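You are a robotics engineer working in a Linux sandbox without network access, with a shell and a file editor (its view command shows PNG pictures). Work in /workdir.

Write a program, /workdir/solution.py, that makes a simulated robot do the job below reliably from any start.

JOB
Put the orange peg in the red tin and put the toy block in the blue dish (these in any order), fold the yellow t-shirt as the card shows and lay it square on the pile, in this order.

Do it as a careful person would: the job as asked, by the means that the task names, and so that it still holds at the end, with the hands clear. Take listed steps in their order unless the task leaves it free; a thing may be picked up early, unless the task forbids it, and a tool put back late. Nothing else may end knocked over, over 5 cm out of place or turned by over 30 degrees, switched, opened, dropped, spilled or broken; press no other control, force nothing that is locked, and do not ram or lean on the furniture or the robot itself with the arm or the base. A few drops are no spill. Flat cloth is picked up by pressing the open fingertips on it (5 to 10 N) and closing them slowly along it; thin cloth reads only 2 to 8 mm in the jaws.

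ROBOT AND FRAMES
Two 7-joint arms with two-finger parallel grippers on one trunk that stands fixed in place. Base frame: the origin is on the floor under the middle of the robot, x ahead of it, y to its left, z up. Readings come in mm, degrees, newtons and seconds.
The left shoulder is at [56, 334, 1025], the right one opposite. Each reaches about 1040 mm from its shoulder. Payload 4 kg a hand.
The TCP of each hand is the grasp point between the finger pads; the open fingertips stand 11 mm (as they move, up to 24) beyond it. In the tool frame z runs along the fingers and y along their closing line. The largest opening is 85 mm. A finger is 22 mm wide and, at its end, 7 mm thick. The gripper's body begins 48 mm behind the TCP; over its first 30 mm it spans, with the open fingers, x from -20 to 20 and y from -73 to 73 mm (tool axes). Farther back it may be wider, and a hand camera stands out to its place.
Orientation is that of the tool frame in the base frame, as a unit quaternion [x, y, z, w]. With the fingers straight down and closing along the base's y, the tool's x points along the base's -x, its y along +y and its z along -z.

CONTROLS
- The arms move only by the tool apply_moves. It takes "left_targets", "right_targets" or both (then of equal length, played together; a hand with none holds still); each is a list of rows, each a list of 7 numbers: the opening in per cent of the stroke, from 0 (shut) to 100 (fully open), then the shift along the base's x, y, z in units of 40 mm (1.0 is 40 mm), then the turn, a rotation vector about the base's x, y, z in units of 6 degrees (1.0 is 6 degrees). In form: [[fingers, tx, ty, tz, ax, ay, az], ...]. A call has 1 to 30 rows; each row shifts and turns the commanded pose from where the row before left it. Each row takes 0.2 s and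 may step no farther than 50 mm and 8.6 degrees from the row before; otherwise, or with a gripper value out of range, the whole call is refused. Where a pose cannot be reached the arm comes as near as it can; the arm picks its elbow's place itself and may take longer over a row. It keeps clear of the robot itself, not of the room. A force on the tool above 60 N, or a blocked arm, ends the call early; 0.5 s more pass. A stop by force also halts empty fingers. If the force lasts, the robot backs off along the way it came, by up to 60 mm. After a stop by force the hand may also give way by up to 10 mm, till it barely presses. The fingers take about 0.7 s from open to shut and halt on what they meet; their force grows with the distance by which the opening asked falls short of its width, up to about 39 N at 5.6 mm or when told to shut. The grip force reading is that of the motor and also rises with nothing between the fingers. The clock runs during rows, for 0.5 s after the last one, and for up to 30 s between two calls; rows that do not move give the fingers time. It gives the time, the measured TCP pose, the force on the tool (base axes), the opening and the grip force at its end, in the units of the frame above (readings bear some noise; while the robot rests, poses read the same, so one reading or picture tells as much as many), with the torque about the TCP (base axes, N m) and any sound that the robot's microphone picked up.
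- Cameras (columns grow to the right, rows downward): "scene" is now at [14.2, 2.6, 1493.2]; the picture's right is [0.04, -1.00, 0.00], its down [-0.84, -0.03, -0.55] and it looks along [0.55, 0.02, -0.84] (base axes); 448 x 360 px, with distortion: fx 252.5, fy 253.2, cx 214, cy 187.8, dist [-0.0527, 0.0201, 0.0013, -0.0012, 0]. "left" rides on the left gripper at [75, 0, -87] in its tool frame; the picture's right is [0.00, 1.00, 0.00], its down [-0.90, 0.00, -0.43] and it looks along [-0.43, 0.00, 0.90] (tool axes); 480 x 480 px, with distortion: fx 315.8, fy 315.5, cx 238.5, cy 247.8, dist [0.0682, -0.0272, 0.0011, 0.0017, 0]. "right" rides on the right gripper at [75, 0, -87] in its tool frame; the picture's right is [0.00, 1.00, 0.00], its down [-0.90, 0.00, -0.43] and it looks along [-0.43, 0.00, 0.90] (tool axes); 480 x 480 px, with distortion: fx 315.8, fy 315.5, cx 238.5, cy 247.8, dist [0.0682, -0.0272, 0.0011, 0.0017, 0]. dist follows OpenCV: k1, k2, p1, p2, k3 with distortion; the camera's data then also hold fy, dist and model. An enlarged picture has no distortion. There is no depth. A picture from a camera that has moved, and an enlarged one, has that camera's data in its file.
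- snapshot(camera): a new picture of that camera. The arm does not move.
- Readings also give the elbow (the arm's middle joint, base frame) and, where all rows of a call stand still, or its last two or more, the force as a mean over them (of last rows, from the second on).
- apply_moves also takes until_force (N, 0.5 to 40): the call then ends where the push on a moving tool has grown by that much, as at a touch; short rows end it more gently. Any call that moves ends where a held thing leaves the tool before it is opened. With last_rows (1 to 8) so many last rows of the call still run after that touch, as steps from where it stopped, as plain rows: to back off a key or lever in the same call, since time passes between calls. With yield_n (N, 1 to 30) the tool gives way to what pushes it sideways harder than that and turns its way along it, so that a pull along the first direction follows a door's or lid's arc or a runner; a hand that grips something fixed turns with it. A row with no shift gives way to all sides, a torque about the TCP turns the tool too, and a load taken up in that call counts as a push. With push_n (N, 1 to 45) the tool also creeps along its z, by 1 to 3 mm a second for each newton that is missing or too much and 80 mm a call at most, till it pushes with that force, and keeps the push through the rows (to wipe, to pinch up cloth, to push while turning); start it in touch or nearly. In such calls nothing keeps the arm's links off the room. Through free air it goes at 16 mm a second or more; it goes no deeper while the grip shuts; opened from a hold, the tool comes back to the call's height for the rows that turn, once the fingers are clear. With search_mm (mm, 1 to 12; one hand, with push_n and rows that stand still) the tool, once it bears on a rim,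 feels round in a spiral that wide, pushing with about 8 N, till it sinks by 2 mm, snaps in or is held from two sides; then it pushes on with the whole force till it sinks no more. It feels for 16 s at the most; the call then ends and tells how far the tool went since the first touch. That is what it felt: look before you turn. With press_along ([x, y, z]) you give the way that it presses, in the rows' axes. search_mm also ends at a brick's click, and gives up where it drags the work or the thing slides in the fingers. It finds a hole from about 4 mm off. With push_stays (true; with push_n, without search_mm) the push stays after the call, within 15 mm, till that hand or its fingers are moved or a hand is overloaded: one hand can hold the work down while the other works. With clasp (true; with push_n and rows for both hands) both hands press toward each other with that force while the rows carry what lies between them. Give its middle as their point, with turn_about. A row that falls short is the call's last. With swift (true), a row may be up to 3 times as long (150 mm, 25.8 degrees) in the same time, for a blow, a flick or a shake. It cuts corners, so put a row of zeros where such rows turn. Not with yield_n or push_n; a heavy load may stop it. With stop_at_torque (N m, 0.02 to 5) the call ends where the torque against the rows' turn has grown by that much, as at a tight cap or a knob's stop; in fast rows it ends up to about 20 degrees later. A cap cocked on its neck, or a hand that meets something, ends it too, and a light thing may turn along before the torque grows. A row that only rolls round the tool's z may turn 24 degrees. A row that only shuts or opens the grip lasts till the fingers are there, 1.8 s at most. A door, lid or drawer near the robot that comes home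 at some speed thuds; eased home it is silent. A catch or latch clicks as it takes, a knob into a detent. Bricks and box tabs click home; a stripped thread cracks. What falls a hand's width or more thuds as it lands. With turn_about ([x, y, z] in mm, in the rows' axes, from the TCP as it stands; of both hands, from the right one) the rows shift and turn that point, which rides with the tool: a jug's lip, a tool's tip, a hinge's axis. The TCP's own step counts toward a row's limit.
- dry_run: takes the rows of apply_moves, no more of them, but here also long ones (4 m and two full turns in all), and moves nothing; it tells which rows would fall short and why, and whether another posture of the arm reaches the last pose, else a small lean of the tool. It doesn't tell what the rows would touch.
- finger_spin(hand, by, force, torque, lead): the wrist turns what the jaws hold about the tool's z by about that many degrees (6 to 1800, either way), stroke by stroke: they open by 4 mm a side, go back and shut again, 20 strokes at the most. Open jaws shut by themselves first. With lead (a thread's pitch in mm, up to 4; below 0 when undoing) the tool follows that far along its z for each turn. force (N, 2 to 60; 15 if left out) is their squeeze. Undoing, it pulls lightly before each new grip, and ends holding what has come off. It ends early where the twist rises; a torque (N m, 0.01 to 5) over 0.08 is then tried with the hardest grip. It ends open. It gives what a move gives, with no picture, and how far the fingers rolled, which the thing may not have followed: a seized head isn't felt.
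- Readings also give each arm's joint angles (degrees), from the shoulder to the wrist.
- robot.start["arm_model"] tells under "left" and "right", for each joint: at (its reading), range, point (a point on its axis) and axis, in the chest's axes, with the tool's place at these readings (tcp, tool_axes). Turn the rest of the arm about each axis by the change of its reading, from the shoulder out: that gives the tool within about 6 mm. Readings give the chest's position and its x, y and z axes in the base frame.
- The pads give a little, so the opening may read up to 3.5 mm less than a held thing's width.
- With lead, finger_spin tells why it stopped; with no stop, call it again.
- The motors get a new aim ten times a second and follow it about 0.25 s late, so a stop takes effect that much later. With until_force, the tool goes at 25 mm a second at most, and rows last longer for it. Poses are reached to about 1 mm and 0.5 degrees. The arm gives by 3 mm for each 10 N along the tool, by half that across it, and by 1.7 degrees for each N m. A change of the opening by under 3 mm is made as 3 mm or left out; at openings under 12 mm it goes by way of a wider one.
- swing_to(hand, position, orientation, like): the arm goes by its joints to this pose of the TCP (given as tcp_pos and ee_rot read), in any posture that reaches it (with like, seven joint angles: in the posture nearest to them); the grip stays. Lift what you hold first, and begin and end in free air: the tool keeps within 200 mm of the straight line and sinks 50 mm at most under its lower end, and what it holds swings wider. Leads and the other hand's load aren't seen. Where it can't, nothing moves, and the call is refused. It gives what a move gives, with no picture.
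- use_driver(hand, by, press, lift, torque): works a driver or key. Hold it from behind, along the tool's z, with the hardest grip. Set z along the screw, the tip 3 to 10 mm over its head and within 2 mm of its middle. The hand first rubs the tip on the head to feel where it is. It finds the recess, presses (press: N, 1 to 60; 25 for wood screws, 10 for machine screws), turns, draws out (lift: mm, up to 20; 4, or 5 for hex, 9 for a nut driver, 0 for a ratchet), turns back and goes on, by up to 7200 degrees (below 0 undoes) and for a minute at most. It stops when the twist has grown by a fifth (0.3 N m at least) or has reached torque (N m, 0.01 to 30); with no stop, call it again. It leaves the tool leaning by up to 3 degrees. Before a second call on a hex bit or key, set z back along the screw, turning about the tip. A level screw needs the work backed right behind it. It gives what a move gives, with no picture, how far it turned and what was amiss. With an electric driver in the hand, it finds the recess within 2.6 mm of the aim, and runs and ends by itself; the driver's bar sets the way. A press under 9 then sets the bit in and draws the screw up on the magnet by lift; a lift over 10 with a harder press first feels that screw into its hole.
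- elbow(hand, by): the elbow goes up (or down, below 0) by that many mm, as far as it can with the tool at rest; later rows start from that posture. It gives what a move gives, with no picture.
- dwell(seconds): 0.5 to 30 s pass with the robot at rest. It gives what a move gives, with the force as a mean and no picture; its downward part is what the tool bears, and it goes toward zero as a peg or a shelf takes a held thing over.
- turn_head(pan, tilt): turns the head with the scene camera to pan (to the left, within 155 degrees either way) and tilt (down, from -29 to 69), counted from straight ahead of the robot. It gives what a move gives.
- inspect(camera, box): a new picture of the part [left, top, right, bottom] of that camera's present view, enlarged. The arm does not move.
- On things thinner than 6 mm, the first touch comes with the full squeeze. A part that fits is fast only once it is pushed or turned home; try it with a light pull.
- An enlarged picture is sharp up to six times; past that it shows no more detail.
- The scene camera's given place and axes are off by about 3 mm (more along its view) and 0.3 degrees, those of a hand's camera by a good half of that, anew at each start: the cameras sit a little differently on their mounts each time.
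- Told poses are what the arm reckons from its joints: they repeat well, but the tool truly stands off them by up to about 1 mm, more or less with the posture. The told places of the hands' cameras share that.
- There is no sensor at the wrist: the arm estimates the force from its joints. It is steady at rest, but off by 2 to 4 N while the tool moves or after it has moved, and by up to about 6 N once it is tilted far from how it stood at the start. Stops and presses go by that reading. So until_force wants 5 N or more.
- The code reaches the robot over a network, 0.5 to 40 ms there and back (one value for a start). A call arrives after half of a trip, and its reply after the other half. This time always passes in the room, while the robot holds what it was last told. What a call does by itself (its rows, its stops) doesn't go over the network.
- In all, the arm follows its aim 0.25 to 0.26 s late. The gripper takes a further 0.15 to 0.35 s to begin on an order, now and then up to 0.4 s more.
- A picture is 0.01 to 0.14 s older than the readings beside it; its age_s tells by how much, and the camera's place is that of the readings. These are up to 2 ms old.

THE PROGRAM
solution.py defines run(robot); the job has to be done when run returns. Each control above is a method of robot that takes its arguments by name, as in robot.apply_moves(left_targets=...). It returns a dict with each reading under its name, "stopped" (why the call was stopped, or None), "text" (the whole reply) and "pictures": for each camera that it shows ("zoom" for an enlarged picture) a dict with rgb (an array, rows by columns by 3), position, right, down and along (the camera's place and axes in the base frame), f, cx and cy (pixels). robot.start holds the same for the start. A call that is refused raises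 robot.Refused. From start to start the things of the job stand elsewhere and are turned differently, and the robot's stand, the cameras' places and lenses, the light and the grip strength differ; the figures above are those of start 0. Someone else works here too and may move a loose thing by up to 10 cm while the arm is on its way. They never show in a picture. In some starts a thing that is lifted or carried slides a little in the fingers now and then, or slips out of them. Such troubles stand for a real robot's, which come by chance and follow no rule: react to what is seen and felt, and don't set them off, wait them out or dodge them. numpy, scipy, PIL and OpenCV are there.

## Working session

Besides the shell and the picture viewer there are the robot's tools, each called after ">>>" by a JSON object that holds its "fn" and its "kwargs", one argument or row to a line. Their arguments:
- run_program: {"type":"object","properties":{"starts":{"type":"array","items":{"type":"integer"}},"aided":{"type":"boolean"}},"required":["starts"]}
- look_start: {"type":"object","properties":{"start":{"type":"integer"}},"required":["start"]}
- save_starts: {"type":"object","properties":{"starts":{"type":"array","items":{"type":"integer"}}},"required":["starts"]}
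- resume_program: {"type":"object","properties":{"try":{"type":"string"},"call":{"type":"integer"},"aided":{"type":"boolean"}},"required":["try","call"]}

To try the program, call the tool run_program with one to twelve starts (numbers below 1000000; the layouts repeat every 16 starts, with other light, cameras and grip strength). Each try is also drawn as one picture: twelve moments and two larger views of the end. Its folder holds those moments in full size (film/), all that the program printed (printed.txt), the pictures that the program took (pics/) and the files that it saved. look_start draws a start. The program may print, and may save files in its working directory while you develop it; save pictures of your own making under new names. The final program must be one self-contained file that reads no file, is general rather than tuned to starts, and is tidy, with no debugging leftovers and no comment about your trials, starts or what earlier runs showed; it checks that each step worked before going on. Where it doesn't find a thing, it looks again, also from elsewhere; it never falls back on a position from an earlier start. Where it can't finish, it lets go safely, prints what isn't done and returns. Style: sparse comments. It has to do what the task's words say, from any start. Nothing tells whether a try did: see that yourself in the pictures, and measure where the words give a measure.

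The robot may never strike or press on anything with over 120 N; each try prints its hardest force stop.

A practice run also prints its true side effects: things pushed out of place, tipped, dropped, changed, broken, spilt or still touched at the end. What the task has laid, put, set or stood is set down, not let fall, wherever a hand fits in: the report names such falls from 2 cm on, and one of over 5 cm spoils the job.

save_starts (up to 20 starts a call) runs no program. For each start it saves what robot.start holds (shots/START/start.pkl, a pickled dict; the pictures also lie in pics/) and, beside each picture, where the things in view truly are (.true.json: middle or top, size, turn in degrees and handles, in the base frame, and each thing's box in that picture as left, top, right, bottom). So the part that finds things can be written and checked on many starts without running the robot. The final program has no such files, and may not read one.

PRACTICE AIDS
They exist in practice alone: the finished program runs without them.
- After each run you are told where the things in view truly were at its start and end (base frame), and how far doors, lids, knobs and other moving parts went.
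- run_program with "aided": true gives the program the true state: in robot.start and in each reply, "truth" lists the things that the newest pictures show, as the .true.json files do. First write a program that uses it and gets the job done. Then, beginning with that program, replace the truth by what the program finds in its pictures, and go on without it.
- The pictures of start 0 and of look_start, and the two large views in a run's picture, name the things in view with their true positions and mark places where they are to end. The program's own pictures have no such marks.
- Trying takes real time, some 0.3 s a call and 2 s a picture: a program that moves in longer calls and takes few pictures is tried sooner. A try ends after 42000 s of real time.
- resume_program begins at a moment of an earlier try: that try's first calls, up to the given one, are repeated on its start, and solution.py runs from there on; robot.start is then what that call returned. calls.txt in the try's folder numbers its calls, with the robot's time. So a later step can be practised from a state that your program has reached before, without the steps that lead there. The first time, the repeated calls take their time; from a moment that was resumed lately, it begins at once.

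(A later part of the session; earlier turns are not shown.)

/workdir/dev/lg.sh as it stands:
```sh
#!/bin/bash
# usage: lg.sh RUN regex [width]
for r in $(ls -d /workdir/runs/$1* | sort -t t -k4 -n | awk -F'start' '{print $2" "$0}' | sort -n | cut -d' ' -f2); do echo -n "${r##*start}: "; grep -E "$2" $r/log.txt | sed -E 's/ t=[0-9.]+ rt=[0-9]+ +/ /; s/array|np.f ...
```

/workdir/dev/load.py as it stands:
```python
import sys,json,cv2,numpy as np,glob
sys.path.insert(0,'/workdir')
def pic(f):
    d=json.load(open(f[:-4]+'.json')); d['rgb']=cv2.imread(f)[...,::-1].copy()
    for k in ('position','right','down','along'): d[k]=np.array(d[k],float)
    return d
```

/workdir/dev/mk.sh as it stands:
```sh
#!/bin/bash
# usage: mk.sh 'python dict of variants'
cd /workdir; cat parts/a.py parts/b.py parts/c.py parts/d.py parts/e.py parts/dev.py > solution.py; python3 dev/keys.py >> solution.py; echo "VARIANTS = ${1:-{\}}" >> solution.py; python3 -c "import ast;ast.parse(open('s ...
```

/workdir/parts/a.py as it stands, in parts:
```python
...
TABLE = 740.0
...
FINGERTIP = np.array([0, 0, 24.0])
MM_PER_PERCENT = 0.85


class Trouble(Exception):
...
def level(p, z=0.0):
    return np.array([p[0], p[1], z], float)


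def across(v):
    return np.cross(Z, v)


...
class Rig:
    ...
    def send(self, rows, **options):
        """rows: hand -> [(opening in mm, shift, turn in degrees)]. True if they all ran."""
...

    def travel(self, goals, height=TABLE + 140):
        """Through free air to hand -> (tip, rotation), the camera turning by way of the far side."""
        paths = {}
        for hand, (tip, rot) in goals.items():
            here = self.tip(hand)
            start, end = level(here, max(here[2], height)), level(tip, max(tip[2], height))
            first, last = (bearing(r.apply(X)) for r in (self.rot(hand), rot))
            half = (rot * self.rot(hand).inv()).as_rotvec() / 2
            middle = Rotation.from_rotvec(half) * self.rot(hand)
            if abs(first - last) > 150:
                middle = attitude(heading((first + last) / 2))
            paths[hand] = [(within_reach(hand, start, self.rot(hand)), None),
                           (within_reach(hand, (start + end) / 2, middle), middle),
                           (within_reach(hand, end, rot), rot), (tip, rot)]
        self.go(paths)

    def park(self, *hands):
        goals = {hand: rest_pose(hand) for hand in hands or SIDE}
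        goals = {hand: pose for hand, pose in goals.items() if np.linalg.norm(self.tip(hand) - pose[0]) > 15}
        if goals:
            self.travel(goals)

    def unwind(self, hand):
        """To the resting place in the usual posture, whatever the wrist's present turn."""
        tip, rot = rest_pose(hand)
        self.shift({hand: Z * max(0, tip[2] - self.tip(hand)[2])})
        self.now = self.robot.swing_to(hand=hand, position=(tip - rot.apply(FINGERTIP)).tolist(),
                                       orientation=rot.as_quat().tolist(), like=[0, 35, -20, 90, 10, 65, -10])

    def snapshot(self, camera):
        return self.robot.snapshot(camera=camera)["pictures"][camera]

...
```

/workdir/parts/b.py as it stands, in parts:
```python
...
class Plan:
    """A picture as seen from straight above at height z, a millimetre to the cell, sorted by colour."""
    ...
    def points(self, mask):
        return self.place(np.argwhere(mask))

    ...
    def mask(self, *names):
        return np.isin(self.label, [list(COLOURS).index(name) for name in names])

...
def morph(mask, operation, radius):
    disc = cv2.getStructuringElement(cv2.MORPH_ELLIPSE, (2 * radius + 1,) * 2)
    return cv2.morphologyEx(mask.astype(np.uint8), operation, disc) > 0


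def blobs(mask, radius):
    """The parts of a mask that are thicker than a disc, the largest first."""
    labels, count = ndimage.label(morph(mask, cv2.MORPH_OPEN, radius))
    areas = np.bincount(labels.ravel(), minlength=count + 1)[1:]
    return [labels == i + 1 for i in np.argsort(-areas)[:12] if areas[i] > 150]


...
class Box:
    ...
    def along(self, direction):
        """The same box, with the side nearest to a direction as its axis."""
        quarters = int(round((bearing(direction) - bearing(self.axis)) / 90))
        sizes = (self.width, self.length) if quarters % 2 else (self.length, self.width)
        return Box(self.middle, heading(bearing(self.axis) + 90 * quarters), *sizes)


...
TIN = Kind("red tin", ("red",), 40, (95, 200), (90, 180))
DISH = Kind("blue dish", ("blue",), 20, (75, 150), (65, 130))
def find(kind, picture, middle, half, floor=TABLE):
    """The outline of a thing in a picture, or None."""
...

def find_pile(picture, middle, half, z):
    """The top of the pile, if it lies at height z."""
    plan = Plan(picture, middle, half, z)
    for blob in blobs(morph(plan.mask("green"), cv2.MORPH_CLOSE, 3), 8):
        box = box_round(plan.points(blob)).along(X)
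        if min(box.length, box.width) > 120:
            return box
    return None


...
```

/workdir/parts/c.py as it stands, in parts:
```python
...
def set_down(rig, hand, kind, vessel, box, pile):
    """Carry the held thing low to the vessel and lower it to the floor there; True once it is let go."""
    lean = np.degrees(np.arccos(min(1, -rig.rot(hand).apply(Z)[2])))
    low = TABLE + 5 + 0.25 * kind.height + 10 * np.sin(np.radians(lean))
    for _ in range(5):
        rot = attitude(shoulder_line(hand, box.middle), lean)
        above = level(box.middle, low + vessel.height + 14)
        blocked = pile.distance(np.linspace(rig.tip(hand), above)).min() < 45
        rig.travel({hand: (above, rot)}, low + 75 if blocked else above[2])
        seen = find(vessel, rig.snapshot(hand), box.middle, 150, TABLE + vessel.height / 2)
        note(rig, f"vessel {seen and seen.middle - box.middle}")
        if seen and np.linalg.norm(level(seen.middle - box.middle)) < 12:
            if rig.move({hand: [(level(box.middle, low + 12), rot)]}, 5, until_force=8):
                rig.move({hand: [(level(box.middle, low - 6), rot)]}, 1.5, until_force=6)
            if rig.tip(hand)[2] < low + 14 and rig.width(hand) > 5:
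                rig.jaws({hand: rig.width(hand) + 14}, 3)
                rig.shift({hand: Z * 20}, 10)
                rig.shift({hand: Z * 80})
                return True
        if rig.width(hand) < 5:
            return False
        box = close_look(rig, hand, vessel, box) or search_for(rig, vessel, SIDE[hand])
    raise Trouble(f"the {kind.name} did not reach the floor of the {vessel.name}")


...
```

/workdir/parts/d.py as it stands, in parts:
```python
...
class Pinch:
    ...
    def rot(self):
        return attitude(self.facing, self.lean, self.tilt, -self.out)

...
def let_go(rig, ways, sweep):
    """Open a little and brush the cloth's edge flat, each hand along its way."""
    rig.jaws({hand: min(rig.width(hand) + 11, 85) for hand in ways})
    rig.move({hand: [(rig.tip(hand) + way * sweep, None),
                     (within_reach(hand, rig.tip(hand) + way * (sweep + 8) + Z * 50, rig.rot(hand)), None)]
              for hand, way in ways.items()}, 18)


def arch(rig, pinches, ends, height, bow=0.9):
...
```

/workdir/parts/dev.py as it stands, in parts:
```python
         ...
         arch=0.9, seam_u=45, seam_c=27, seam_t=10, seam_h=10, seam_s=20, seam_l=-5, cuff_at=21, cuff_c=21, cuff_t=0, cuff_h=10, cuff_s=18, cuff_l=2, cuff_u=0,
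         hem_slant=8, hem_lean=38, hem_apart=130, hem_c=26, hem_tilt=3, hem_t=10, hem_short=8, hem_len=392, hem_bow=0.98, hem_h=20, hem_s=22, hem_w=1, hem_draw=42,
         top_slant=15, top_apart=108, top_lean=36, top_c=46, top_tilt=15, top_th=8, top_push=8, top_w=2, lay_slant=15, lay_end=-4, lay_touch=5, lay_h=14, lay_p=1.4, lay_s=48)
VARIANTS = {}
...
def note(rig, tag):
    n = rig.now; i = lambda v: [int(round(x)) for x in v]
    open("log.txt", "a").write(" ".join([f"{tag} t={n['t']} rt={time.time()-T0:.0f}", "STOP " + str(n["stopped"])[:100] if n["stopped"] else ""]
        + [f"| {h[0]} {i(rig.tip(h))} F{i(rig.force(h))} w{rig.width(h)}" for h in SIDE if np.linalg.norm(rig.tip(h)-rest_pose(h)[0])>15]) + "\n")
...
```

View /tmp/a.png

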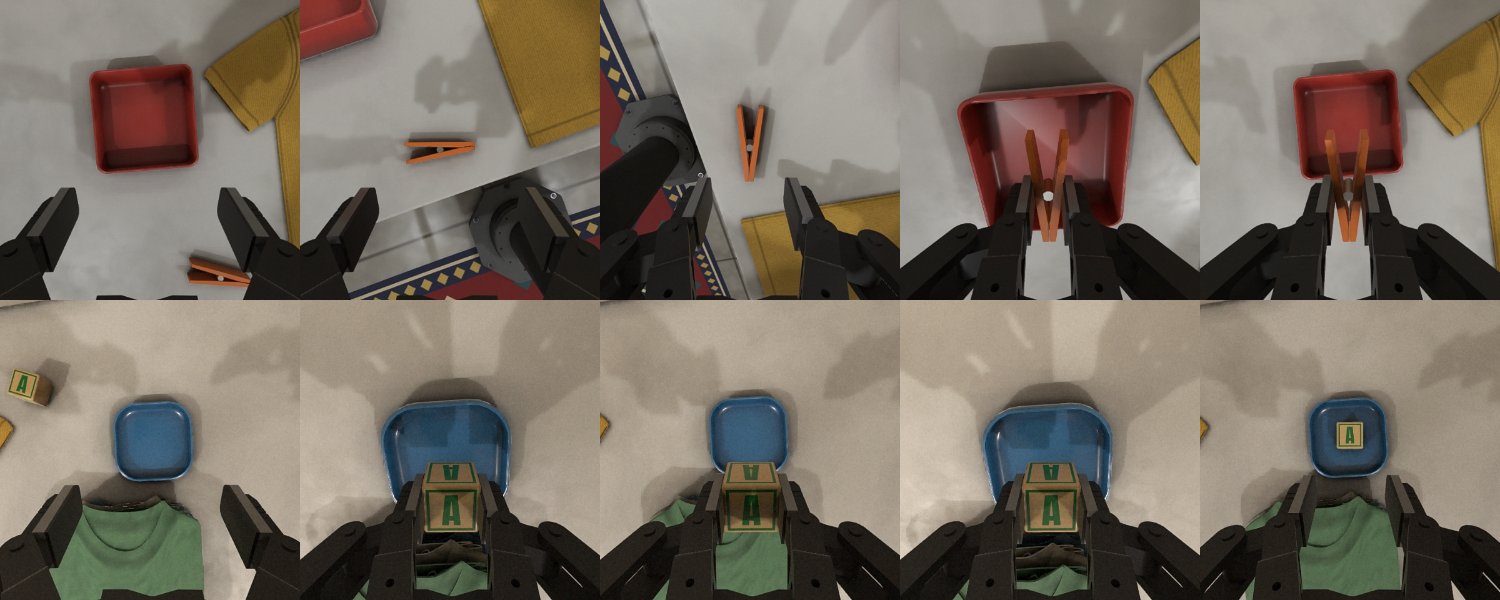

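```bash
cd /workdir; python3 - <<'E'
import re
def sub(f,a,b):
    s=open(f).read(); assert s.count(a)==1,(f,a,s.count(a)); open(f,'w').write(s.replace(a,b))
sub('parts/b.py','''def find_pile(''','''def rim_error(vessel, picture, box, facing):
    """How far a vessel's far and side rims are from its outline; the hand hides the near one."""
    plan, box = Plan(picture, box.middle, 130, TABLE + vessel.height), box.along(facing)
    found = blobs(morph(plan.mask(*vessel.colours), cv2.MORPH_CLOSE, 3), 1)
    if not found:
        return np.inf
    own = (plan.points(found[0]) - box.middle) @ np.stack([box.axis, across(box.axis)], 1)
    return np.abs([own[:, 0].max() - box.length / 2, own[:, 1].max() - box.width / 2,
                   own[:, 1].min() + box.width / 2]).max()


def find_pile(''')
sub('parts/c.py','''        seen = find(vessel, rig.snapshot(hand), box.middle, 150, TABLE + vessel.height / 2)
        note(rig, f"vessel {seen and seen.middle - box.middle}")
        if seen and np.linalg.norm(level(seen.middle - box.middle)) < 12:
''','''        error = rim_error(vessel, rig.snapshot(hand), box, rot.apply(X))
        note(rig, f"vessel {error:.0f}")
        if error < 18:
''')
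sub('parts/a.py','''        if goals:
            self.travel(goals)
''','''        if goals:
            self.travel(goals)
        for hand in goals:
            note(self, f"q {hand} {np.round(self.now[hand + '_joint angles'])}")
            if np.abs(np.subtract(self.now[hand + "_joint angles"], POSTURE)).max() > 75:
                self.unwind(hand)
''')
sub('parts/a.py','like=[0, 35, -20, 90, 10, 65, -10])','like=POSTURE)')
sub('parts/a.py','MM_PER_PERCENT = 0.85\n','MM_PER_PERCENT = 0.85\nPOSTURE = [0, 35, -20, 90, 10, 65, -10]\n')
sub('parts/a.py','''    def travel(self''','''    def shake(self, *hands):
        """Brisk strokes up and down, which free cloth that clings to a finger."""
        strokes = [(40, Z * rise, np.zeros(3)) for rise in (-25, 0, 55, 0, -55, 0, 55)]
        self.send({hand: strokes for hand in hands}, swift=True)

    def travel(self''')
sub('parts/d.py','''              for hand, way in ways.items()}, 18)
''','''              for hand, way in ways.items()}, 18)
    rig.shake(*ways)
''')
sub('parts/dev.py','hem_short=8','hem_short=26')
sub('parts/dev.py','top_apart=108','top_apart=100')
E
dev/mk.sh; python3 - <<'E'
import sys; sys.path[:0]=['/workdir/dev','/workdir']
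from load import pic
from solution import *
for r,k,a,b,m in (('021_start9',TIN,'013_left','027_left',None),('021_start2',DISH,'042_right','055_right',None),('021_start2',DISH,'042_right','060_right',None)):
    p,q=pic(f'runs/{r}/pics/{a}.png'),pic(f'runs/{r}/pics/{b}.png')
    mid=level(p['position'],TABLE); box=find(k,p,mid,220)
    print(box, rim_error(k,q,box,level(-q['down'])))
E
```

```text
VARIANTS = {}
Box(middle=array([656.5, 285.5, 760. ]), axis=array([0., 1., 0.]), length=129.0, width=129.0) 6.0
Box(middle=array([ 694. , -373.5,  750. ]), axis=array([-1.,  0.,  0.]), length=104.0, width=103.0) 3.0
Box(middle=array([ 694. , -373.5,  750. ]), axis=array([-1.,  0.,  0.]), length=104.0, width=103.0) 3.0
```

```bash
cd /workdir; dev/mk.sh '{**{k: dict(hem_short=22) for k in (0,1,2,3)}, **{k: dict(hem_short=28) for k in (4,5,6,12)}, **{k: dict(hem_short=34) for k in (8,9,10,11)}}' | cut -c1-60
```

```text
VARIANTS = {**{k: dict(hem_short=22) for k in (0,1,2,3)}, **
```

>>> {"fn": "run_program", "kwargs": {
  "starts": [0,1,2,3,4,5,6,12,8,9,10,11]
}}

```text
start 0: the program ran to its end; ended at 306 s after 185 calls; force stops 0; side effects: none; picture: runs/025_start0/film.png
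truly, at the start (base frame, mm): orange peg middle [529.0, 347.0, 748.0], turned -12.0 degrees; red tin top [655.0, 435.0, 744.0], turned -90.0 degrees; toy block middle [752.0, -197.0, 756.0], turned -147.0 degrees; blue dish top [695.0, -320.0, 744.0], turned -90.0 degrees; yellow t-shirt middle [640.0, 113.0, 742.0], its own corners (two of the hem, then the upper outer ends) [[443.0, 274.0, 742.0], [427.0, -27.0, 742.0], [729.0, -122.0, 743.0], [753.0, 337.0, 743.0]], the middle of its top edge [820.0, 103.0, 742.0], 100% lying open; red tin middle [655.0, 435.0, 760.0], turned -90.0 degrees; folded green t-shirt middle [531.0, -280.0, 791.0], turned -90.0 degrees; folded cream t-shirt middle [532.0, -275.0, 770.0], turned -89.0 degrees; folded blue t-shirt middle [527.0, -281.0, 750.0], turned -91.0 degrees
truly, at the end (base frame, mm): orange peg middle [657.0, 434.0, 752.0], turned 11.0 degrees; red tin top [655.0, 435.0, 744.0], turned -90.0 degrees; toy block middle [694.0, -321.0, 760.0], turned -179.0 degrees; blue dish top [695.0, -320.0, 744.0], turned -90.0 degrees; yellow t-shirt middle [513.0, -280.0, 816.0], its own corners (two of the hem, then the upper outer ends) [[592.0, -236.0, 814.0], [587.0, -311.0, 809.0], [502.0, -240.0, 819.0], [520.0, -317.0, 812.0]], the middle of its top edge [602.0, -276.0, 814.0], 28% lying open; red tin middle [655.0, 435.0, 760.0], turned -90.0 degrees; folded green t-shirt middle [531.0, -280.0, 791.0], turned -90.0 degrees; folded cream t-shirt middle [532.0, -275.0, 770.0], turned -89.0 degrees; folded blue t-shirt middle [527.0, -281.0, 750.0], turned -91.0 degrees; blue dish middle [695.0, -320.0, 750.0], turned -90.0 degrees

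start 1: the program ran to its end; ended at 285 s after 179 calls; force stops 0; side effects: none; picture: runs/025_start1/film.png
truly, at the start (base frame, mm): orange peg middle [466.0, 226.0, 748.0], turned 7.0 degrees; red tin top [501.0, 402.0, 744.0], turned -116.0 degrees; toy block middle [700.0, -307.0, 756.0], turned -131.0 degrees; blue dish top [695.0, -420.0, 744.0], turned -90.0 degrees; yellow t-shirt middle [625.0, -10.0, 742.0], its own corners (two of the hem, then the upper outer ends) [[420.0, 141.0, 742.0], [420.0, -161.0, 743.0], [726.0, -240.0, 743.0], [726.0, 220.0, 743.0]], the middle of its top edge [805.0, -10.0, 742.0], 100% lying open; folded green t-shirt middle [531.0, -380.0, 791.0], turned -90.0 degrees; folded cream t-shirt middle [532.0, -375.0, 770.0], turned -89.0 degrees; folded blue t-shirt middle [527.0, -381.0, 750.0], turned -91.0 degrees; red tin middle [501.0, 402.0, 760.0], turned -116.0 degrees; blue dish middle [695.0, -420.0, 750.0], turned -90.0 degrees
truly, at the end (base frame, mm): orange peg middle [501.0, 404.0, 752.0], turned 13.0 degrees; red tin top [501.0, 402.0, 744.0], turned -116.0 degrees; toy block middle [695.0, -419.0, 760.0], turned 172.0 degrees; blue dish top [695.0, -420.0, 744.0], turned -90.0 degrees; yellow t-shirt middle [526.0, -375.0, 814.0], its own corners (two of the hem, then the upper outer ends) [[622.0, -350.0, 810.0], [617.0, -438.0, 810.0], [527.0, -351.0, 806.0], [533.0, -394.0, 818.0]], the middle of its top edge [607.0, -385.0, 811.0], 31% lying open; folded green t-shirt middle [531.0, -380.0, 791.0], turned -90.0 degrees; red tin middle [501.0, 402.0, 760.0], turned -116.0 degrees; folded cream t-shirt middle [532.0, -375.0, 770.0], turned -89.0 degrees; folded blue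 t-shirt middle [527.0, -381.0, 750.0], turned -91.0 degrees; blue dish middle [695.0, -420.0, 750.0], turned -90.0 degrees

start 2: the program ran to its end; ended at 289 s after 179 calls; force stops 0; side effects: none; picture: runs/025_start2/film.png
truly, at the start (base frame, mm): orange peg middle [471.0, 389.0, 748.0], turned 29.0 degrees; red tin top [655.0, 385.0, 744.0], turned -90.0 degrees; toy block middle [770.0, -219.0, 756.0], turned -109.0 degrees; blue dish top [695.0, -370.0, 744.0], turned -90.0 degrees; yellow t-shirt middle [641.0, 57.0, 742.0], its own corners (two of the hem, then the upper outer ends) [[442.0, 216.0, 742.0], [430.0, -85.0, 742.0], [732.0, -177.0, 743.0], [751.0, 283.0, 743.0]], the middle of its top edge [821.0, 50.0, 742.0], 100% lying open; red tin middle [655.0, 385.0, 760.0], turned -90.0 degrees; folded green t-shirt middle [531.0, -330.0, 791.0], turned -90.0 degrees; folded cream t-shirt middle [532.0, -325.0, 770.0], turned -89.0 degrees; folded blue t-shirt middle [527.0, -331.0, 750.0], turned -91.0 degrees; blue dish middle [695.0, -370.0, 750.0], turned -90.0 degrees
truly, at the end (base frame, mm): orange peg middle [659.0, 385.0, 752.0], turned 8.0 degrees; red tin top [655.0, 385.0, 744.0], turned -90.0 degrees; toy block middle [693.0, -372.0, 760.0], turned -93.0 degrees; blue dish top [695.0, -370.0, 744.0], turned -90.0 degrees; yellow t-shirt middle [511.0, -331.0, 813.0], its own corners (two of the hem, then the upper outer ends) [[610.0, -298.0, 810.0], [584.0, -374.0, 809.0], [502.0, -320.0, 806.0], [493.0, -355.0, 814.0]], the middle of its top edge [598.0, -334.0, 807.0], 32% lying open; folded green t-shirt middle [531.0, -330.0, 791.0], turned -90.0 degrees; folded cream t-shirt middle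 [532.0, -325.0, 770.0], turned -89.0 degrees; folded blue t-shirt middle [527.0, -331.0, 750.0], turned -91.0 degrees; red tin middle [655.0, 385.0, 760.0], turned -90.0 degrees; blue dish middle [695.0, -370.0, 750.0], turned -90.0 degrees

start 3: the program ran to its end; ended at 294 s after 179 calls; force stops 0; side effects: none; picture: runs/025_start3/film.png
truly, at the start (base frame, mm): orange peg middle [500.0, 358.0, 748.0], turned 108.0 degrees; red tin top [705.0, 385.0, 744.0], turned -90.0 degrees; toy block middle [663.0, -162.0, 756.0], turned 6.0 degrees; blue dish top [745.0, -370.0, 744.0], turned -90.0 degrees; yellow t-shirt middle [688.0, 54.0, 742.0], its own corners (two of the hem, then the upper outer ends) [[482.0, 203.0, 742.0], [484.0, -98.0, 743.0], [790.0, -176.0, 743.0], [787.0, 285.0, 743.0]], the middle of its top edge [868.0, 55.0, 742.0], 100% lying open; red tin middle [705.0, 385.0, 760.0], turned -90.0 degrees; folded green t-shirt middle [580.0, -330.0, 791.0], turned -90.0 degrees; folded cream t-shirt middle [582.0, -325.0, 770.0], turned -89.0 degrees; folded blue t-shirt middle [577.0, -331.0, 750.0], turned -91.0 degrees; blue dish middle [745.0, -370.0, 750.0], turned -90.0 degrees
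truly, at the end (base frame, mm): orange peg middle [709.0, 385.0, 752.0], turned -174.0 degrees; red tin top [705.0, 385.0, 744.0], turned -90.0 degrees; toy block middle [742.0, -370.0, 760.0], turned 87.0 degrees; blue dish top [745.0, -370.0, 744.0], turned -90.0 degrees; yellow t-shirt middle [580.0, -350.0, 817.0], its own corners (two of the hem, then the upper outer ends) [[653.0, -298.0, 820.0], [673.0, -368.0, 817.0], [584.0, -297.0, 809.0], [564.0, -381.0, 810.0]], the middle of its top edge [656.0, -340.0, 810.0], 27% lying open; folded green t-shirt middle [580.0, -330.0, 791.0], turned -90.0 degrees; folded cream t-shirt middle [582.0, -325.0, 770.0], turned -89.0 degrees; folded blue t-shirt middle [577.0, -331.0, 750.0], turned -91.0 degrees; red tin middle [705.0, 385.0, 760.0], turned -90.0 degrees; blue dish middle [745.0, -370.0, 750.0], turned -90.0 degrees

start 4: the program ran to its end; ended at 286 s after 179 calls; force stops 0; side effects: none; picture: runs/025_start4/film.png
truly, at the start (base frame, mm): orange peg middle [518.0, 287.0, 748.0], turned 12.0 degrees; red tin top [655.0, 385.0, 744.0], turned -90.0 degrees; toy block middle [693.0, -256.0, 756.0], turned 173.0 degrees; blue dish top [695.0, -370.0, 744.0], turned -90.0 degrees; yellow t-shirt middle [616.0, 59.0, 742.0], its own corners (two of the hem, then the upper outer ends) [[406.0, 203.0, 742.0], [416.0, -98.0, 742.0], [725.0, -167.0, 743.0], [709.0, 293.0, 743.0]], the middle of its top edge [796.0, 65.0, 742.0], 100% lying open; folded green t-shirt middle [531.0, -330.0, 791.0], turned -90.0 degrees; red tin middle [655.0, 385.0, 760.0], turned -90.0 degrees; folded cream t-shirt middle [532.0, -325.0, 770.0], turned -89.0 degrees; folded blue t-shirt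 middle [527.0, -331.0, 750.0], turned -91.0 degrees
truly, at the end (base frame, mm): orange peg middle [658.0, 381.0, 752.0], turned 8.0 degrees; red tin top [655.0, 385.0, 744.0], turned -90.0 degrees; toy block middle [697.0, -373.0, 760.0], turned 87.0 degrees; blue dish top [695.0, -370.0, 744.0], turned -90.0 degrees; yellow t-shirt middle [507.0, -339.0, 815.0], its own corners (two of the hem, then the upper outer ends) [[595.0, -320.0, 812.0], [597.0, -377.0, 810.0], [511.0, -302.0, 816.0], [516.0, -382.0, 814.0]], the middle of its top edge [601.0, -338.0, 819.0], 27% lying open; folded green t-shirt middle [531.0, -330.0, 791.0], turned -90.0 degrees; folded cream t-shirt middle [532.0, -325.0, 770.0], turned -89.0 degrees; folded blue t-shirt middle [527.0, -331.0, 750.0], turned -91.0 degrees; red tin middle [655.0, 385.0, 760.0], turned -90.0 degrees; blue dish middle [695.0, -370.0, 750.0], turned -90.0 degrees

start 5: the program ran to its end; ended at 282 s after 179 calls; force stops 0; side effects: none; picture: runs/025_start5/film.png
truly, at the start (base frame, mm): orange peg middle [545.0, 478.0, 748.0], turned -103.0 degrees; red tin top [655.0, 385.0, 744.0], turned -90.0 degrees; toy block middle [713.0, -223.0, 756.0], turned 2.0 degrees; blue dish top [695.0, -370.0, 744.0], turned -90.0 degrees; yellow t-shirt middle [629.0, 51.0, 742.0], its own corners (two of the hem, then the upper outer ends) [[437.0, 217.0, 742.0], [412.0, -83.0, 742.0], [711.0, -187.0, 743.0], [748.0, 272.0, 743.0]], the middle of its top edge [808.0, 36.0, 742.0], 100% lying open; folded green t-shirt middle [530.0, -330.0, 791.0], turned -90.0 degrees; folded cream t-shirt middle [532.0, -325.0, 770.0], turned -89.0 degrees; folded blue t-shirt middle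 [527.0, -331.0, 750.0], turned -91.0 degrees; red tin middle [655.0, 385.0, 760.0], turned -90.0 degrees; blue dish middle [695.0, -370.0, 750.0], turned -90.0 degrees
truly, at the end (base frame, mm): orange peg middle [659.0, 386.0, 752.0], turned -179.0 degrees; red tin top [655.0, 385.0, 744.0], turned -90.0 degrees; toy block middle [695.0, -369.0, 760.0], turned -3.0 degrees; blue dish top [695.0, -370.0, 744.0], turned -90.0 degrees; yellow t-shirt middle [509.0, -334.0, 817.0], its own corners (two of the hem, then the upper outer ends) [[590.0, -294.0, 809.0], [587.0, -352.0, 820.0], [495.0, -304.0, 813.0], [513.0, -359.0, 819.0]], the middle of its top edge [584.0, -338.0, 816.0], 29% lying open; folded green t-shirt middle [530.0, -330.0, 791.0], turned -90.0 degrees; folded cream t-shirt middle [532.0, -325.0, 770.0], turned -89.0 degrees; folded blue t-shirt middle [527.0, -331.0, 750.0], turned -91.0 degrees; red tin middle [655.0, 385.0, 760.0], turned -90.0 degrees; blue dish middle [695.0, -370.0, 750.0], turned -90.0 degrees

start 6: the program ran to its end; ended at 279 s after 179 calls; force stops 0; side effects: none; picture: runs/025_start6/film.png
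truly, at the start (base frame, mm): orange peg middle [560.0, 444.0, 748.0], turned 9.0 degrees; red tin top [655.0, 335.0, 744.0], turned -90.0 degrees; toy block middle [776.0, -267.0, 756.0], turned 148.0 degrees; blue dish top [695.0, -420.0, 744.0], turned -90.0 degrees; yellow t-shirt middle [625.0, -10.0, 742.0], its own corners (two of the hem, then the upper outer ends) [[420.0, 141.0, 742.0], [420.0, -161.0, 743.0], [726.0, -240.0, 743.0], [726.0, 220.0, 743.0]], the middle of its top edge [805.0, -10.0, 742.0], 100% lying open; folded green t-shirt middle [530.0, -380.0, 791.0], turned -90.0 degrees; folded cream t-shirt middle [532.0, -375.0, 770.0], turned -89.0 degrees; folded blue t-shirt middle [527.0, -381.0, 750.0], turned -91.0 degrees; red tin middle [655.0, 335.0, 760.0], turned -90.0 degrees; blue dish middle [695.0, -420.0, 750.0], turned -90.0 degrees
truly, at the end (base frame, mm): orange peg middle [657.0, 333.0, 752.0], turned 4.0 degrees; red tin top [655.0, 335.0, 744.0], turned -90.0 degrees; toy block middle [693.0, -420.0, 760.0], turned 172.0 degrees; blue dish top [695.0, -420.0, 744.0], turned -90.0 degrees; yellow t-shirt middle [506.0, -404.0, 820.0], its own corners (two of the hem, then the upper outer ends) [[597.0, -364.0, 813.0], [588.0, -405.0, 815.0], [505.0, -361.0, 830.0], [520.0, -439.0, 826.0]], the middle of its top edge [561.0, -413.0, 823.0], 25% lying open; folded green t-shirt middle [530.0, -380.0, 791.0], turned -90.0 degrees; folded cream t-shirt middle [532.0, -375.0, 770.0], turned -89.0 degrees; folded blue t-shirt middle [527.0, -381.0, 750.0], turned -91.0 degrees; blue dish middle [695.0, -420.0, 750.0], turned -90.0 degrees; red tin middle [655.0, 335.0, 760.0], turned -90.0 degrees

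start 12: the program ran to its end; ended at 302 s after 179 calls; force stops 0; side effects: none; picture: runs/025_start12/film.png
truly, at the start (base frame, mm): orange peg middle [522.0, 347.0, 748.0], turned -69.0 degrees; red tin top [655.0, 385.0, 744.0], turned -90.0 degrees; toy block middle [722.0, -219.0, 756.0], turned 92.0 degrees; blue dish top [744.0, -325.0, 744.0], turned -180.0 degrees; yellow t-shirt middle [624.0, 67.0, 742.0], its own corners (two of the hem, then the upper outer ends) [[416.0, 213.0, 742.0], [422.0, -88.0, 742.0], [730.0, -161.0, 743.0], [720.0, 299.0, 743.0]], the middle of its top edge [804.0, 71.0, 742.0], 100% lying open; red tin middle [655.0, 385.0, 760.0], turned -90.0 degrees; folded green t-shirt middle [546.0, -338.0, 791.0], turned -86.0 degrees; folded cream t-shirt middle [546.0, -330.0, 770.0], turned -85.0 degrees; folded blue t-shirt middle [542.0, -338.0, 750.0], turned -87.0 degrees
truly, at the end (base frame, mm): orange peg middle [653.0, 381.0, 752.0], turned 4.0 degrees; red tin top [655.0, 385.0, 744.0], turned -90.0 degrees; toy block middle [747.0, -326.0, 760.0], turned 1.0 degrees; blue dish top [744.0, -325.0, 744.0], turned -180.0 degrees; yellow t-shirt middle [531.0, -339.0, 816.0], its own corners (two of the hem, then the upper outer ends) [[612.0, -313.0, 810.0], [611.0, -362.0, 809.0], [535.0, -316.0, 819.0], [547.0, -386.0, 824.0]], the middle of its top edge [619.0, -321.0, 810.0], 28% lying open; folded green t-shirt middle [546.0, -338.0, 791.0], turned -86.0 degrees; folded cream t-shirt middle [546.0, -330.0, 770.0], turned -85.0 degrees; folded blue t-shirt middle [542.0, -338.0, 750.0], turned -87.0 degrees; red tin middle [655.0, 385.0, 760.0], turned -90.0 degrees

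start 8: the program ran to its end; ended at 297 s after 179 calls; force stops 0; side effects: none; picture: runs/025_start8/film.png
truly, at the start (base frame, mm): orange peg middle [476.0, 276.0, 748.0], turned -175.0 degrees; red tin top [655.0, 335.0, 744.0], turned -90.0 degrees; toy block middle [749.0, -312.0, 756.0], turned 1.0 degrees; blue dish top [695.0, -420.0, 744.0], turned -90.0 degrees; yellow t-shirt middle [625.0, -10.0, 742.0], its own corners (two of the hem, then the upper outer ends) [[420.0, 141.0, 742.0], [420.0, -161.0, 743.0], [726.0, -240.0, 743.0], [726.0, 220.0, 743.0]], the middle of its top edge [805.0, -10.0, 742.0], 100% lying open; red tin middle [655.0, 335.0, 760.0], turned -90.0 degrees; folded green t-shirt middle [531.0, -380.0, 791.0], turned -90.0 degrees; folded cream t-shirt middle [532.0, -375.0, 770.0], turned -89.0 degrees; folded blue t-shirt middle [527.0, -381.0, 750.0], turned -91.0 degrees
truly, at the end (base frame, mm): orange peg middle [659.0, 334.0, 752.0], turned -176.0 degrees; red tin top [655.0, 335.0, 744.0], turned -90.0 degrees; toy block middle [693.0, -421.0, 760.0], turned 82.0 degrees; blue dish top [695.0, -420.0, 744.0], turned -90.0 degrees; yellow t-shirt middle [513.0, -381.0, 815.0], its own corners (two of the hem, then the upper outer ends) [[606.0, -335.0, 818.0], [610.0, -419.0, 814.0], [503.0, -338.0, 811.0], [527.0, -419.0, 814.0]], the middle of its top edge [601.0, -385.0, 818.0], 28% lying open; folded green t-shirt middle [531.0, -380.0, 791.0], turned -90.0 degrees; folded cream t-shirt middle [532.0, -375.0, 770.0], turned -89.0 degrees; folded blue t-shirt middle [527.0, -381.0, 750.0], turned -91.0 degrees; blue dish middle [695.0, -420.0, 750.0], turned -90.0 degrees; red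 tin middle [655.0, 335.0, 760.0], turned -90.0 degrees

start 9: the program ran to its end; ended at 294 s after 179 calls; force stops 0; side effects: none; picture: runs/025_start9/film.png
truly, at the start (base frame, mm): orange peg middle [451.0, 206.0, 748.0], turned -103.0 degrees; red tin top [655.0, 285.0, 744.0], turned -90.0 degrees; toy block middle [728.0, -354.0, 756.0], turned 131.0 degrees; blue dish top [695.0, -470.0, 744.0], turned -90.0 degrees; yellow t-shirt middle [626.0, -39.0, 742.0], its own corners (two of the hem, then the upper outer ends) [[418.0, 107.0, 742.0], [424.0, -194.0, 742.0], [732.0, -267.0, 743.0], [722.0, 193.0, 743.0]], the middle of its top edge [806.0, -35.0, 742.0], 100% lying open; red tin middle [655.0, 285.0, 760.0], turned -90.0 degrees; folded green t-shirt middle [530.0, -430.0, 791.0], turned -90.0 degrees; folded cream t-shirt middle [532.0, -425.0, 770.0], turned -89.0 degrees; folded blue t-shirt middle [527.0, -431.0, 750.0], turned -91.0 degrees
truly, at the end (base frame, mm): orange peg middle [661.0, 284.0, 752.0], turned 176.0 degrees; red tin top [655.0, 285.0, 744.0], turned -90.0 degrees; toy block middle [695.0, -471.0, 760.0], turned 78.0 degrees; blue dish top [695.0, -470.0, 744.0], turned -90.0 degrees; yellow t-shirt middle [509.0, -447.0, 815.0], its own corners (two of the hem, then the upper outer ends) [[594.0, -422.0, 815.0], [582.0, -502.0, 815.0], [515.0, -402.0, 811.0], [508.0, -480.0, 813.0]], the middle of its top edge [585.0, -433.0, 822.0], 28% lying open; folded green t-shirt middle [530.0, -430.0, 791.0], turned -90.0 degrees; folded cream t-shirt middle [532.0, -425.0, 770.0], turned -89.0 degrees; folded blue t-shirt middle [527.0, -431.0, 750.0], turned -91.0 degrees; blue dish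 middle [695.0, -470.0, 750.0], turned -90.0 degrees; red tin middle [655.0, 285.0, 760.0], turned -90.0 degrees

start 10: the program ran to its end; ended at 286 s after 179 calls; force stops 0; side effects: none; picture: runs/025_start10/film.png
truly, at the start (base frame, mm): orange peg middle [478.0, 402.0, 748.0], turned 177.0 degrees; red tin top [655.0, 285.0, 744.0], turned -90.0 degrees; toy block middle [766.0, -326.0, 756.0], turned 104.0 degrees; blue dish top [695.0, -470.0, 744.0], turned -90.0 degrees; yellow t-shirt middle [639.0, -38.0, 742.0], its own corners (two of the hem, then the upper outer ends) [[437.0, 116.0, 742.0], [431.0, -185.0, 742.0], [735.0, -270.0, 743.0], [744.0, 190.0, 743.0]], the middle of its top edge [819.0, -42.0, 742.0], 100% lying open; folded green t-shirt middle [530.0, -430.0, 791.0], turned -90.0 degrees; folded cream t-shirt middle [532.0, -425.0, 770.0], turned -89.0 degrees; folded blue t-shirt middle [527.0, -431.0, 750.0], turned -91.0 degrees; blue dish middle [695.0, -470.0, 750.0], turned -90.0 degrees; red tin middle [655.0, 285.0, 760.0], turned -90.0 degrees
truly, at the end (base frame, mm): orange peg middle [658.0, 286.0, 752.0], turned 171.0 degrees; red tin top [655.0, 285.0, 744.0], turned -90.0 degrees; toy block middle [697.0, -472.0, 760.0], turned 77.0 degrees; blue dish top [695.0, -470.0, 744.0], turned -90.0 degrees; yellow t-shirt middle [514.0, -436.0, 815.0], its own corners (two of the hem, then the upper outer ends) [[597.0, -404.0, 813.0], [567.0, -456.0, 819.0], [515.0, -413.0, 807.0], [509.0, -468.0, 812.0]], the middle of its top edge [602.0, -431.0, 812.0], 26% lying open; folded green t-shirt middle [530.0, -430.0, 791.0], turned -90.0 degrees; folded cream t-shirt middle [532.0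, -425.0, 770.0], turned -89.0 degrees; folded blue t-shirt middle [527.0, -431.0, 750.0], turned -91.0 degrees; blue dish middle [695.0, -470.0, 750.0], turned -90.0 degrees; red tin middle [655.0, 285.0, 760.0], turned -90.0 degrees

start 11: the program ran to its end; ended at 290 s after 179 calls; force stops 0; side effects: none; picture: runs/025_start11/film.png
truly, at the start (base frame, mm): orange peg middle [473.0, 322.0, 748.0], turned -24.0 degrees; red tin top [655.0, 385.0, 744.0], turned -90.0 degrees; toy block middle [561.0, -155.0, 756.0], turned -71.0 degrees; blue dish top [770.0, -289.0, 744.0], turned 100.0 degrees; yellow t-shirt middle [625.0, 40.0, 742.0], its own corners (two of the hem, then the upper outer ends) [[420.0, 191.0, 742.0], [420.0, -111.0, 743.0], [726.0, -190.0, 743.0], [726.0, 270.0, 743.0]], the middle of its top edge [805.0, 40.0, 742.0], 100% lying open; folded green t-shirt middle [531.0, -330.0, 791.0], turned -90.0 degrees; folded cream t-shirt middle [532.0, -325.0, 770.0], turned -89.0 degrees; folded blue t-shirt middle [527.0, -331.0, 750.0], turned -91.0 degrees; blue dish middle [770.0, -289.0, 750.0], turned 100.0 degrees; red tin middle [655.0, 385.0, 760.0], turned -90.0 degrees
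truly, at the end (base frame, mm): orange peg middle [655.0, 386.0, 752.0], turned 7.0 degrees; red tin top [655.0, 385.0, 744.0], turned -90.0 degrees; toy block middle [770.0, -292.0, 760.0], turned -87.0 degrees; blue dish top [770.0, -289.0, 744.0], turned 100.0 degrees; yellow t-shirt middle [509.0, -331.0, 814.0], its own corners (two of the hem, then the upper outer ends) [[589.0, -309.0, 820.0], [570.0, -391.0, 824.0], [506.0, -301.0, 806.0], [513.0, -371.0, 812.0]], the middle of its top edge [597.0, -324.0, 823.0], 27% lying open; folded green t-shirt middle [531.0, -330.0, 791.0], turned -90.0 degrees; folded cream t-shirt middle [532.0, -325.0, 770.0], turned -89.0 degrees; folded blue t-shirt middle [527.0, -331.0, 750.0], turned -91.0 degrees; red tin middle [655.0, 385.0, 760.0], turned -90.0 degrees
```

```bash
cd /workdir; dev/lg.sh 025 '^bundle|^end|^over|MISS|NOT|BACK|TROUBLE|!!' 300 x; grep -h '^q ' runs/025_start{0,12}/log.txt | cut -c1-60 | sed -n '1,40p' | awk '{printf "%s;", $0}' | sed 's/ t=[^;]*//g; s/  */ /g' | cut -c1-1500; python3 dev/grid.py 025 right -4,-1 6 260 0.05,0,0.95,0.7
```

```text
0: !! q-12, 55, -5, 69, 5, 54, -2 STOP stopped in row 12 left hand: the force on the tool changed by as much as was asked; the commanded ;!! q-3, 58, -8, 62, 8, 58, -4 STOP stopped in row 13 right hand: the force on the tool changed by as much as was asked; the commanded ;MISS ;over -2 ;bundle 545.68, 
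1: !! q-9, 40, 0, 105, 0, 33, 0 STOP stopped in row 12 left hand: the force on the tool changed by as much as was asked; the commanded ;!! q-10, 60, -6, 58, 5, 61, -2 STOP stopped in row 11 right hand: the force on the tool changed by as much as was asked; the commanded ;over -8 ;bundle 541.41, 14.2 , 
2: !! q-7, 55, -4, 70, 4, 53, -2 STOP stopped in row 12 left hand: the force on the tool changed by as much as was asked; the commanded ;over 5 ;bundle 532.5, 18. , 748. , 1., 0., 0., 205.0, 194.0 ;end 525.75, -334.69, 814.74, 0.99, -0.13, 0. , 196.30, 210.48 ;
3: !! q-10, 62, -15, 55, 15, 63, -7 STOP stopped in row 12 left hand: the force on the tool changed by as much as was asked; the commanded ;!! q-1, 66, 4, 43, -4, 69, 2 STOP stopped in row 12 right hand: the force on the tool changed by as much as was asked; the commanded ;over -5 ;bundle 584.5 , 21.92
4: !! q-6, 54, -2, 71, 2, 53, -1 STOP stopped in row 12 left hand: the force on the tool changed by as much as was asked; the commanded ;!! q-7, 59, -8, 60, 8, 60, -4 STOP stopped in row 12 right hand: the force on the tool changed by as much as was asked; the commanded ;over 6 ;bundle 531.67, 41.97, 7
5: !! q-5, 55, 0, 70, 1, 54, 0 STOP stopped in row 12 left hand: the force on the tool changed by as much as was asked; the commanded ;!! q-5, 59, -3, 60, 4, 59, -1 STOP stopped in row 12 right hand: the force on the tool changed by as much as was asked; the commanded ;over -4 ;bundle 531.5, 33.5, 748.
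6: !! q-4, 55, -7, 71, 8, 53, -4 STOP stopped in row 13 left hand: the force on the tool changed by as much as was asked; the commanded ;over -3 ;bundle 543., 8., 748., 1., 0., 0., 200.0, 182.0 ;end 519.35, -397.33, 814.99, 0.99, 0.14, 0. , 184.30, 179.55 ;
8: !! q-3, 55, -5, 71, 4, 53, -2 STOP stopped in row 11 left hand: the force on the tool changed by as much as was asked; the commanded ;over -7 ;bundle 538.86, 8.61, 748. , 1. , -0.01, 0. , 194.67, 191.89 ;end 523.18, -381.41, 805.76, 1. , 0.03, 0. , 186.54, 200.76 ;
9: !! q7, 54, 6, 71, -6, 53, 5 STOP stopped in row 12 left hand: the force on the tool changed by as much as was asked; the commanded ;over 0 ;bundle 534.5, 1. , 748. , 1., 0., 0., 211.0, 190.0 ;end 521. , -440.5 , 814.37, 1., 0., 0., 188.0, 199.0 ;
10: !! q-1, 56, -12, 69, 12, 55, -7 STOP stopped in row 12 left hand: the force on the tool changed by as much as was asked; the commanded ;over -1 ;bundle 546.25, -22.99, 748. , 1. , 0.06, 0. , 209.51, 197.58 ;end 523.15, -434.06, 814.5 , 1. , 0.05, 0. , 185.81, 195.87 ;
11: !! q-9, 55, -7, 70, 8, 54, -4 STOP stopped in row 13 left hand: the force on the tool changed by as much as was asked; the commanded ;!! q1, 69, -3, 36, 4, 71, -1 STOP stopped in row 10 right hand: the force on the tool changed by as much as was asked; the commanded ;over 9 ;bundle 537.51, 33.3 , 74
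12: !! q-10, 55, -11, 70, 11, 54, -6 STOP stopped in row 12 left hand: the force on the tool changed by as much as was asked; the commanded ;!! q-3, 67, -12, 41, 12, 71, -4 STOP stopped in row 12 right hand: the force on the tool changed by as much as was asked; the commanded ;over 0 ;bundle 545.52, 24.
q left [-39. 20. -10. 92. 4. 68. 28.];q right [-54. 23. -31. 91. 12. 69. 21.];q left [-36. 20. -5. 92. 2. 68. 30.];q right [-43. 21. -16. 91. 6. 68. 26.];q left [-31. 20. 1. 92. -1. 68. 33.];q left [-23. 20. 13. 92. -5. 69. 36.];q right [-35. 20. -4. 92. 1. 68. 31.];q right [-28. 20. 6. 92. -3. 68. 34.];q left [-34. 20. -3. 92. 1. 68. 31.];q right [-30. 20. 3. 92. -2. 68. 34.];q left [-22. 20. 14. 92. -5. 68. 37.];q right [-11. 21. 29. 93. -11. 69. 43.];q right [-11. 21. 30. 92. -11. 70. 43.];q left [-57. 24. -36. 91. 14. 70. 19.];q right [-54. 23. -32. 91. 13. 69. 20.];q left [-58. 25. -38. 90. 16. 70. 17.];q right [-44. 22. -17. 91. 7. 69. 26.];q left [-54. 23. -31. 91. 12. 69. 21.];q left [-43. 21. -15. 91. 5. 69. 27.];q right [-39. 20. -9. 92. 3. 68. 29.];q right [-29. 20. 4. 92. -2. 68. 34.];q left [-48. 22. -22. 91. 9. 69. 23.];q right [-33. 20. -1. 92. 0. 68. 32.];q left [-34. 20. -2. 92. 1. 68. 31.];q right [-44. 21. -16. 92. 6. 68. 27.];q right [-43. 21. -15. 91. 6. 69. 27.];
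```

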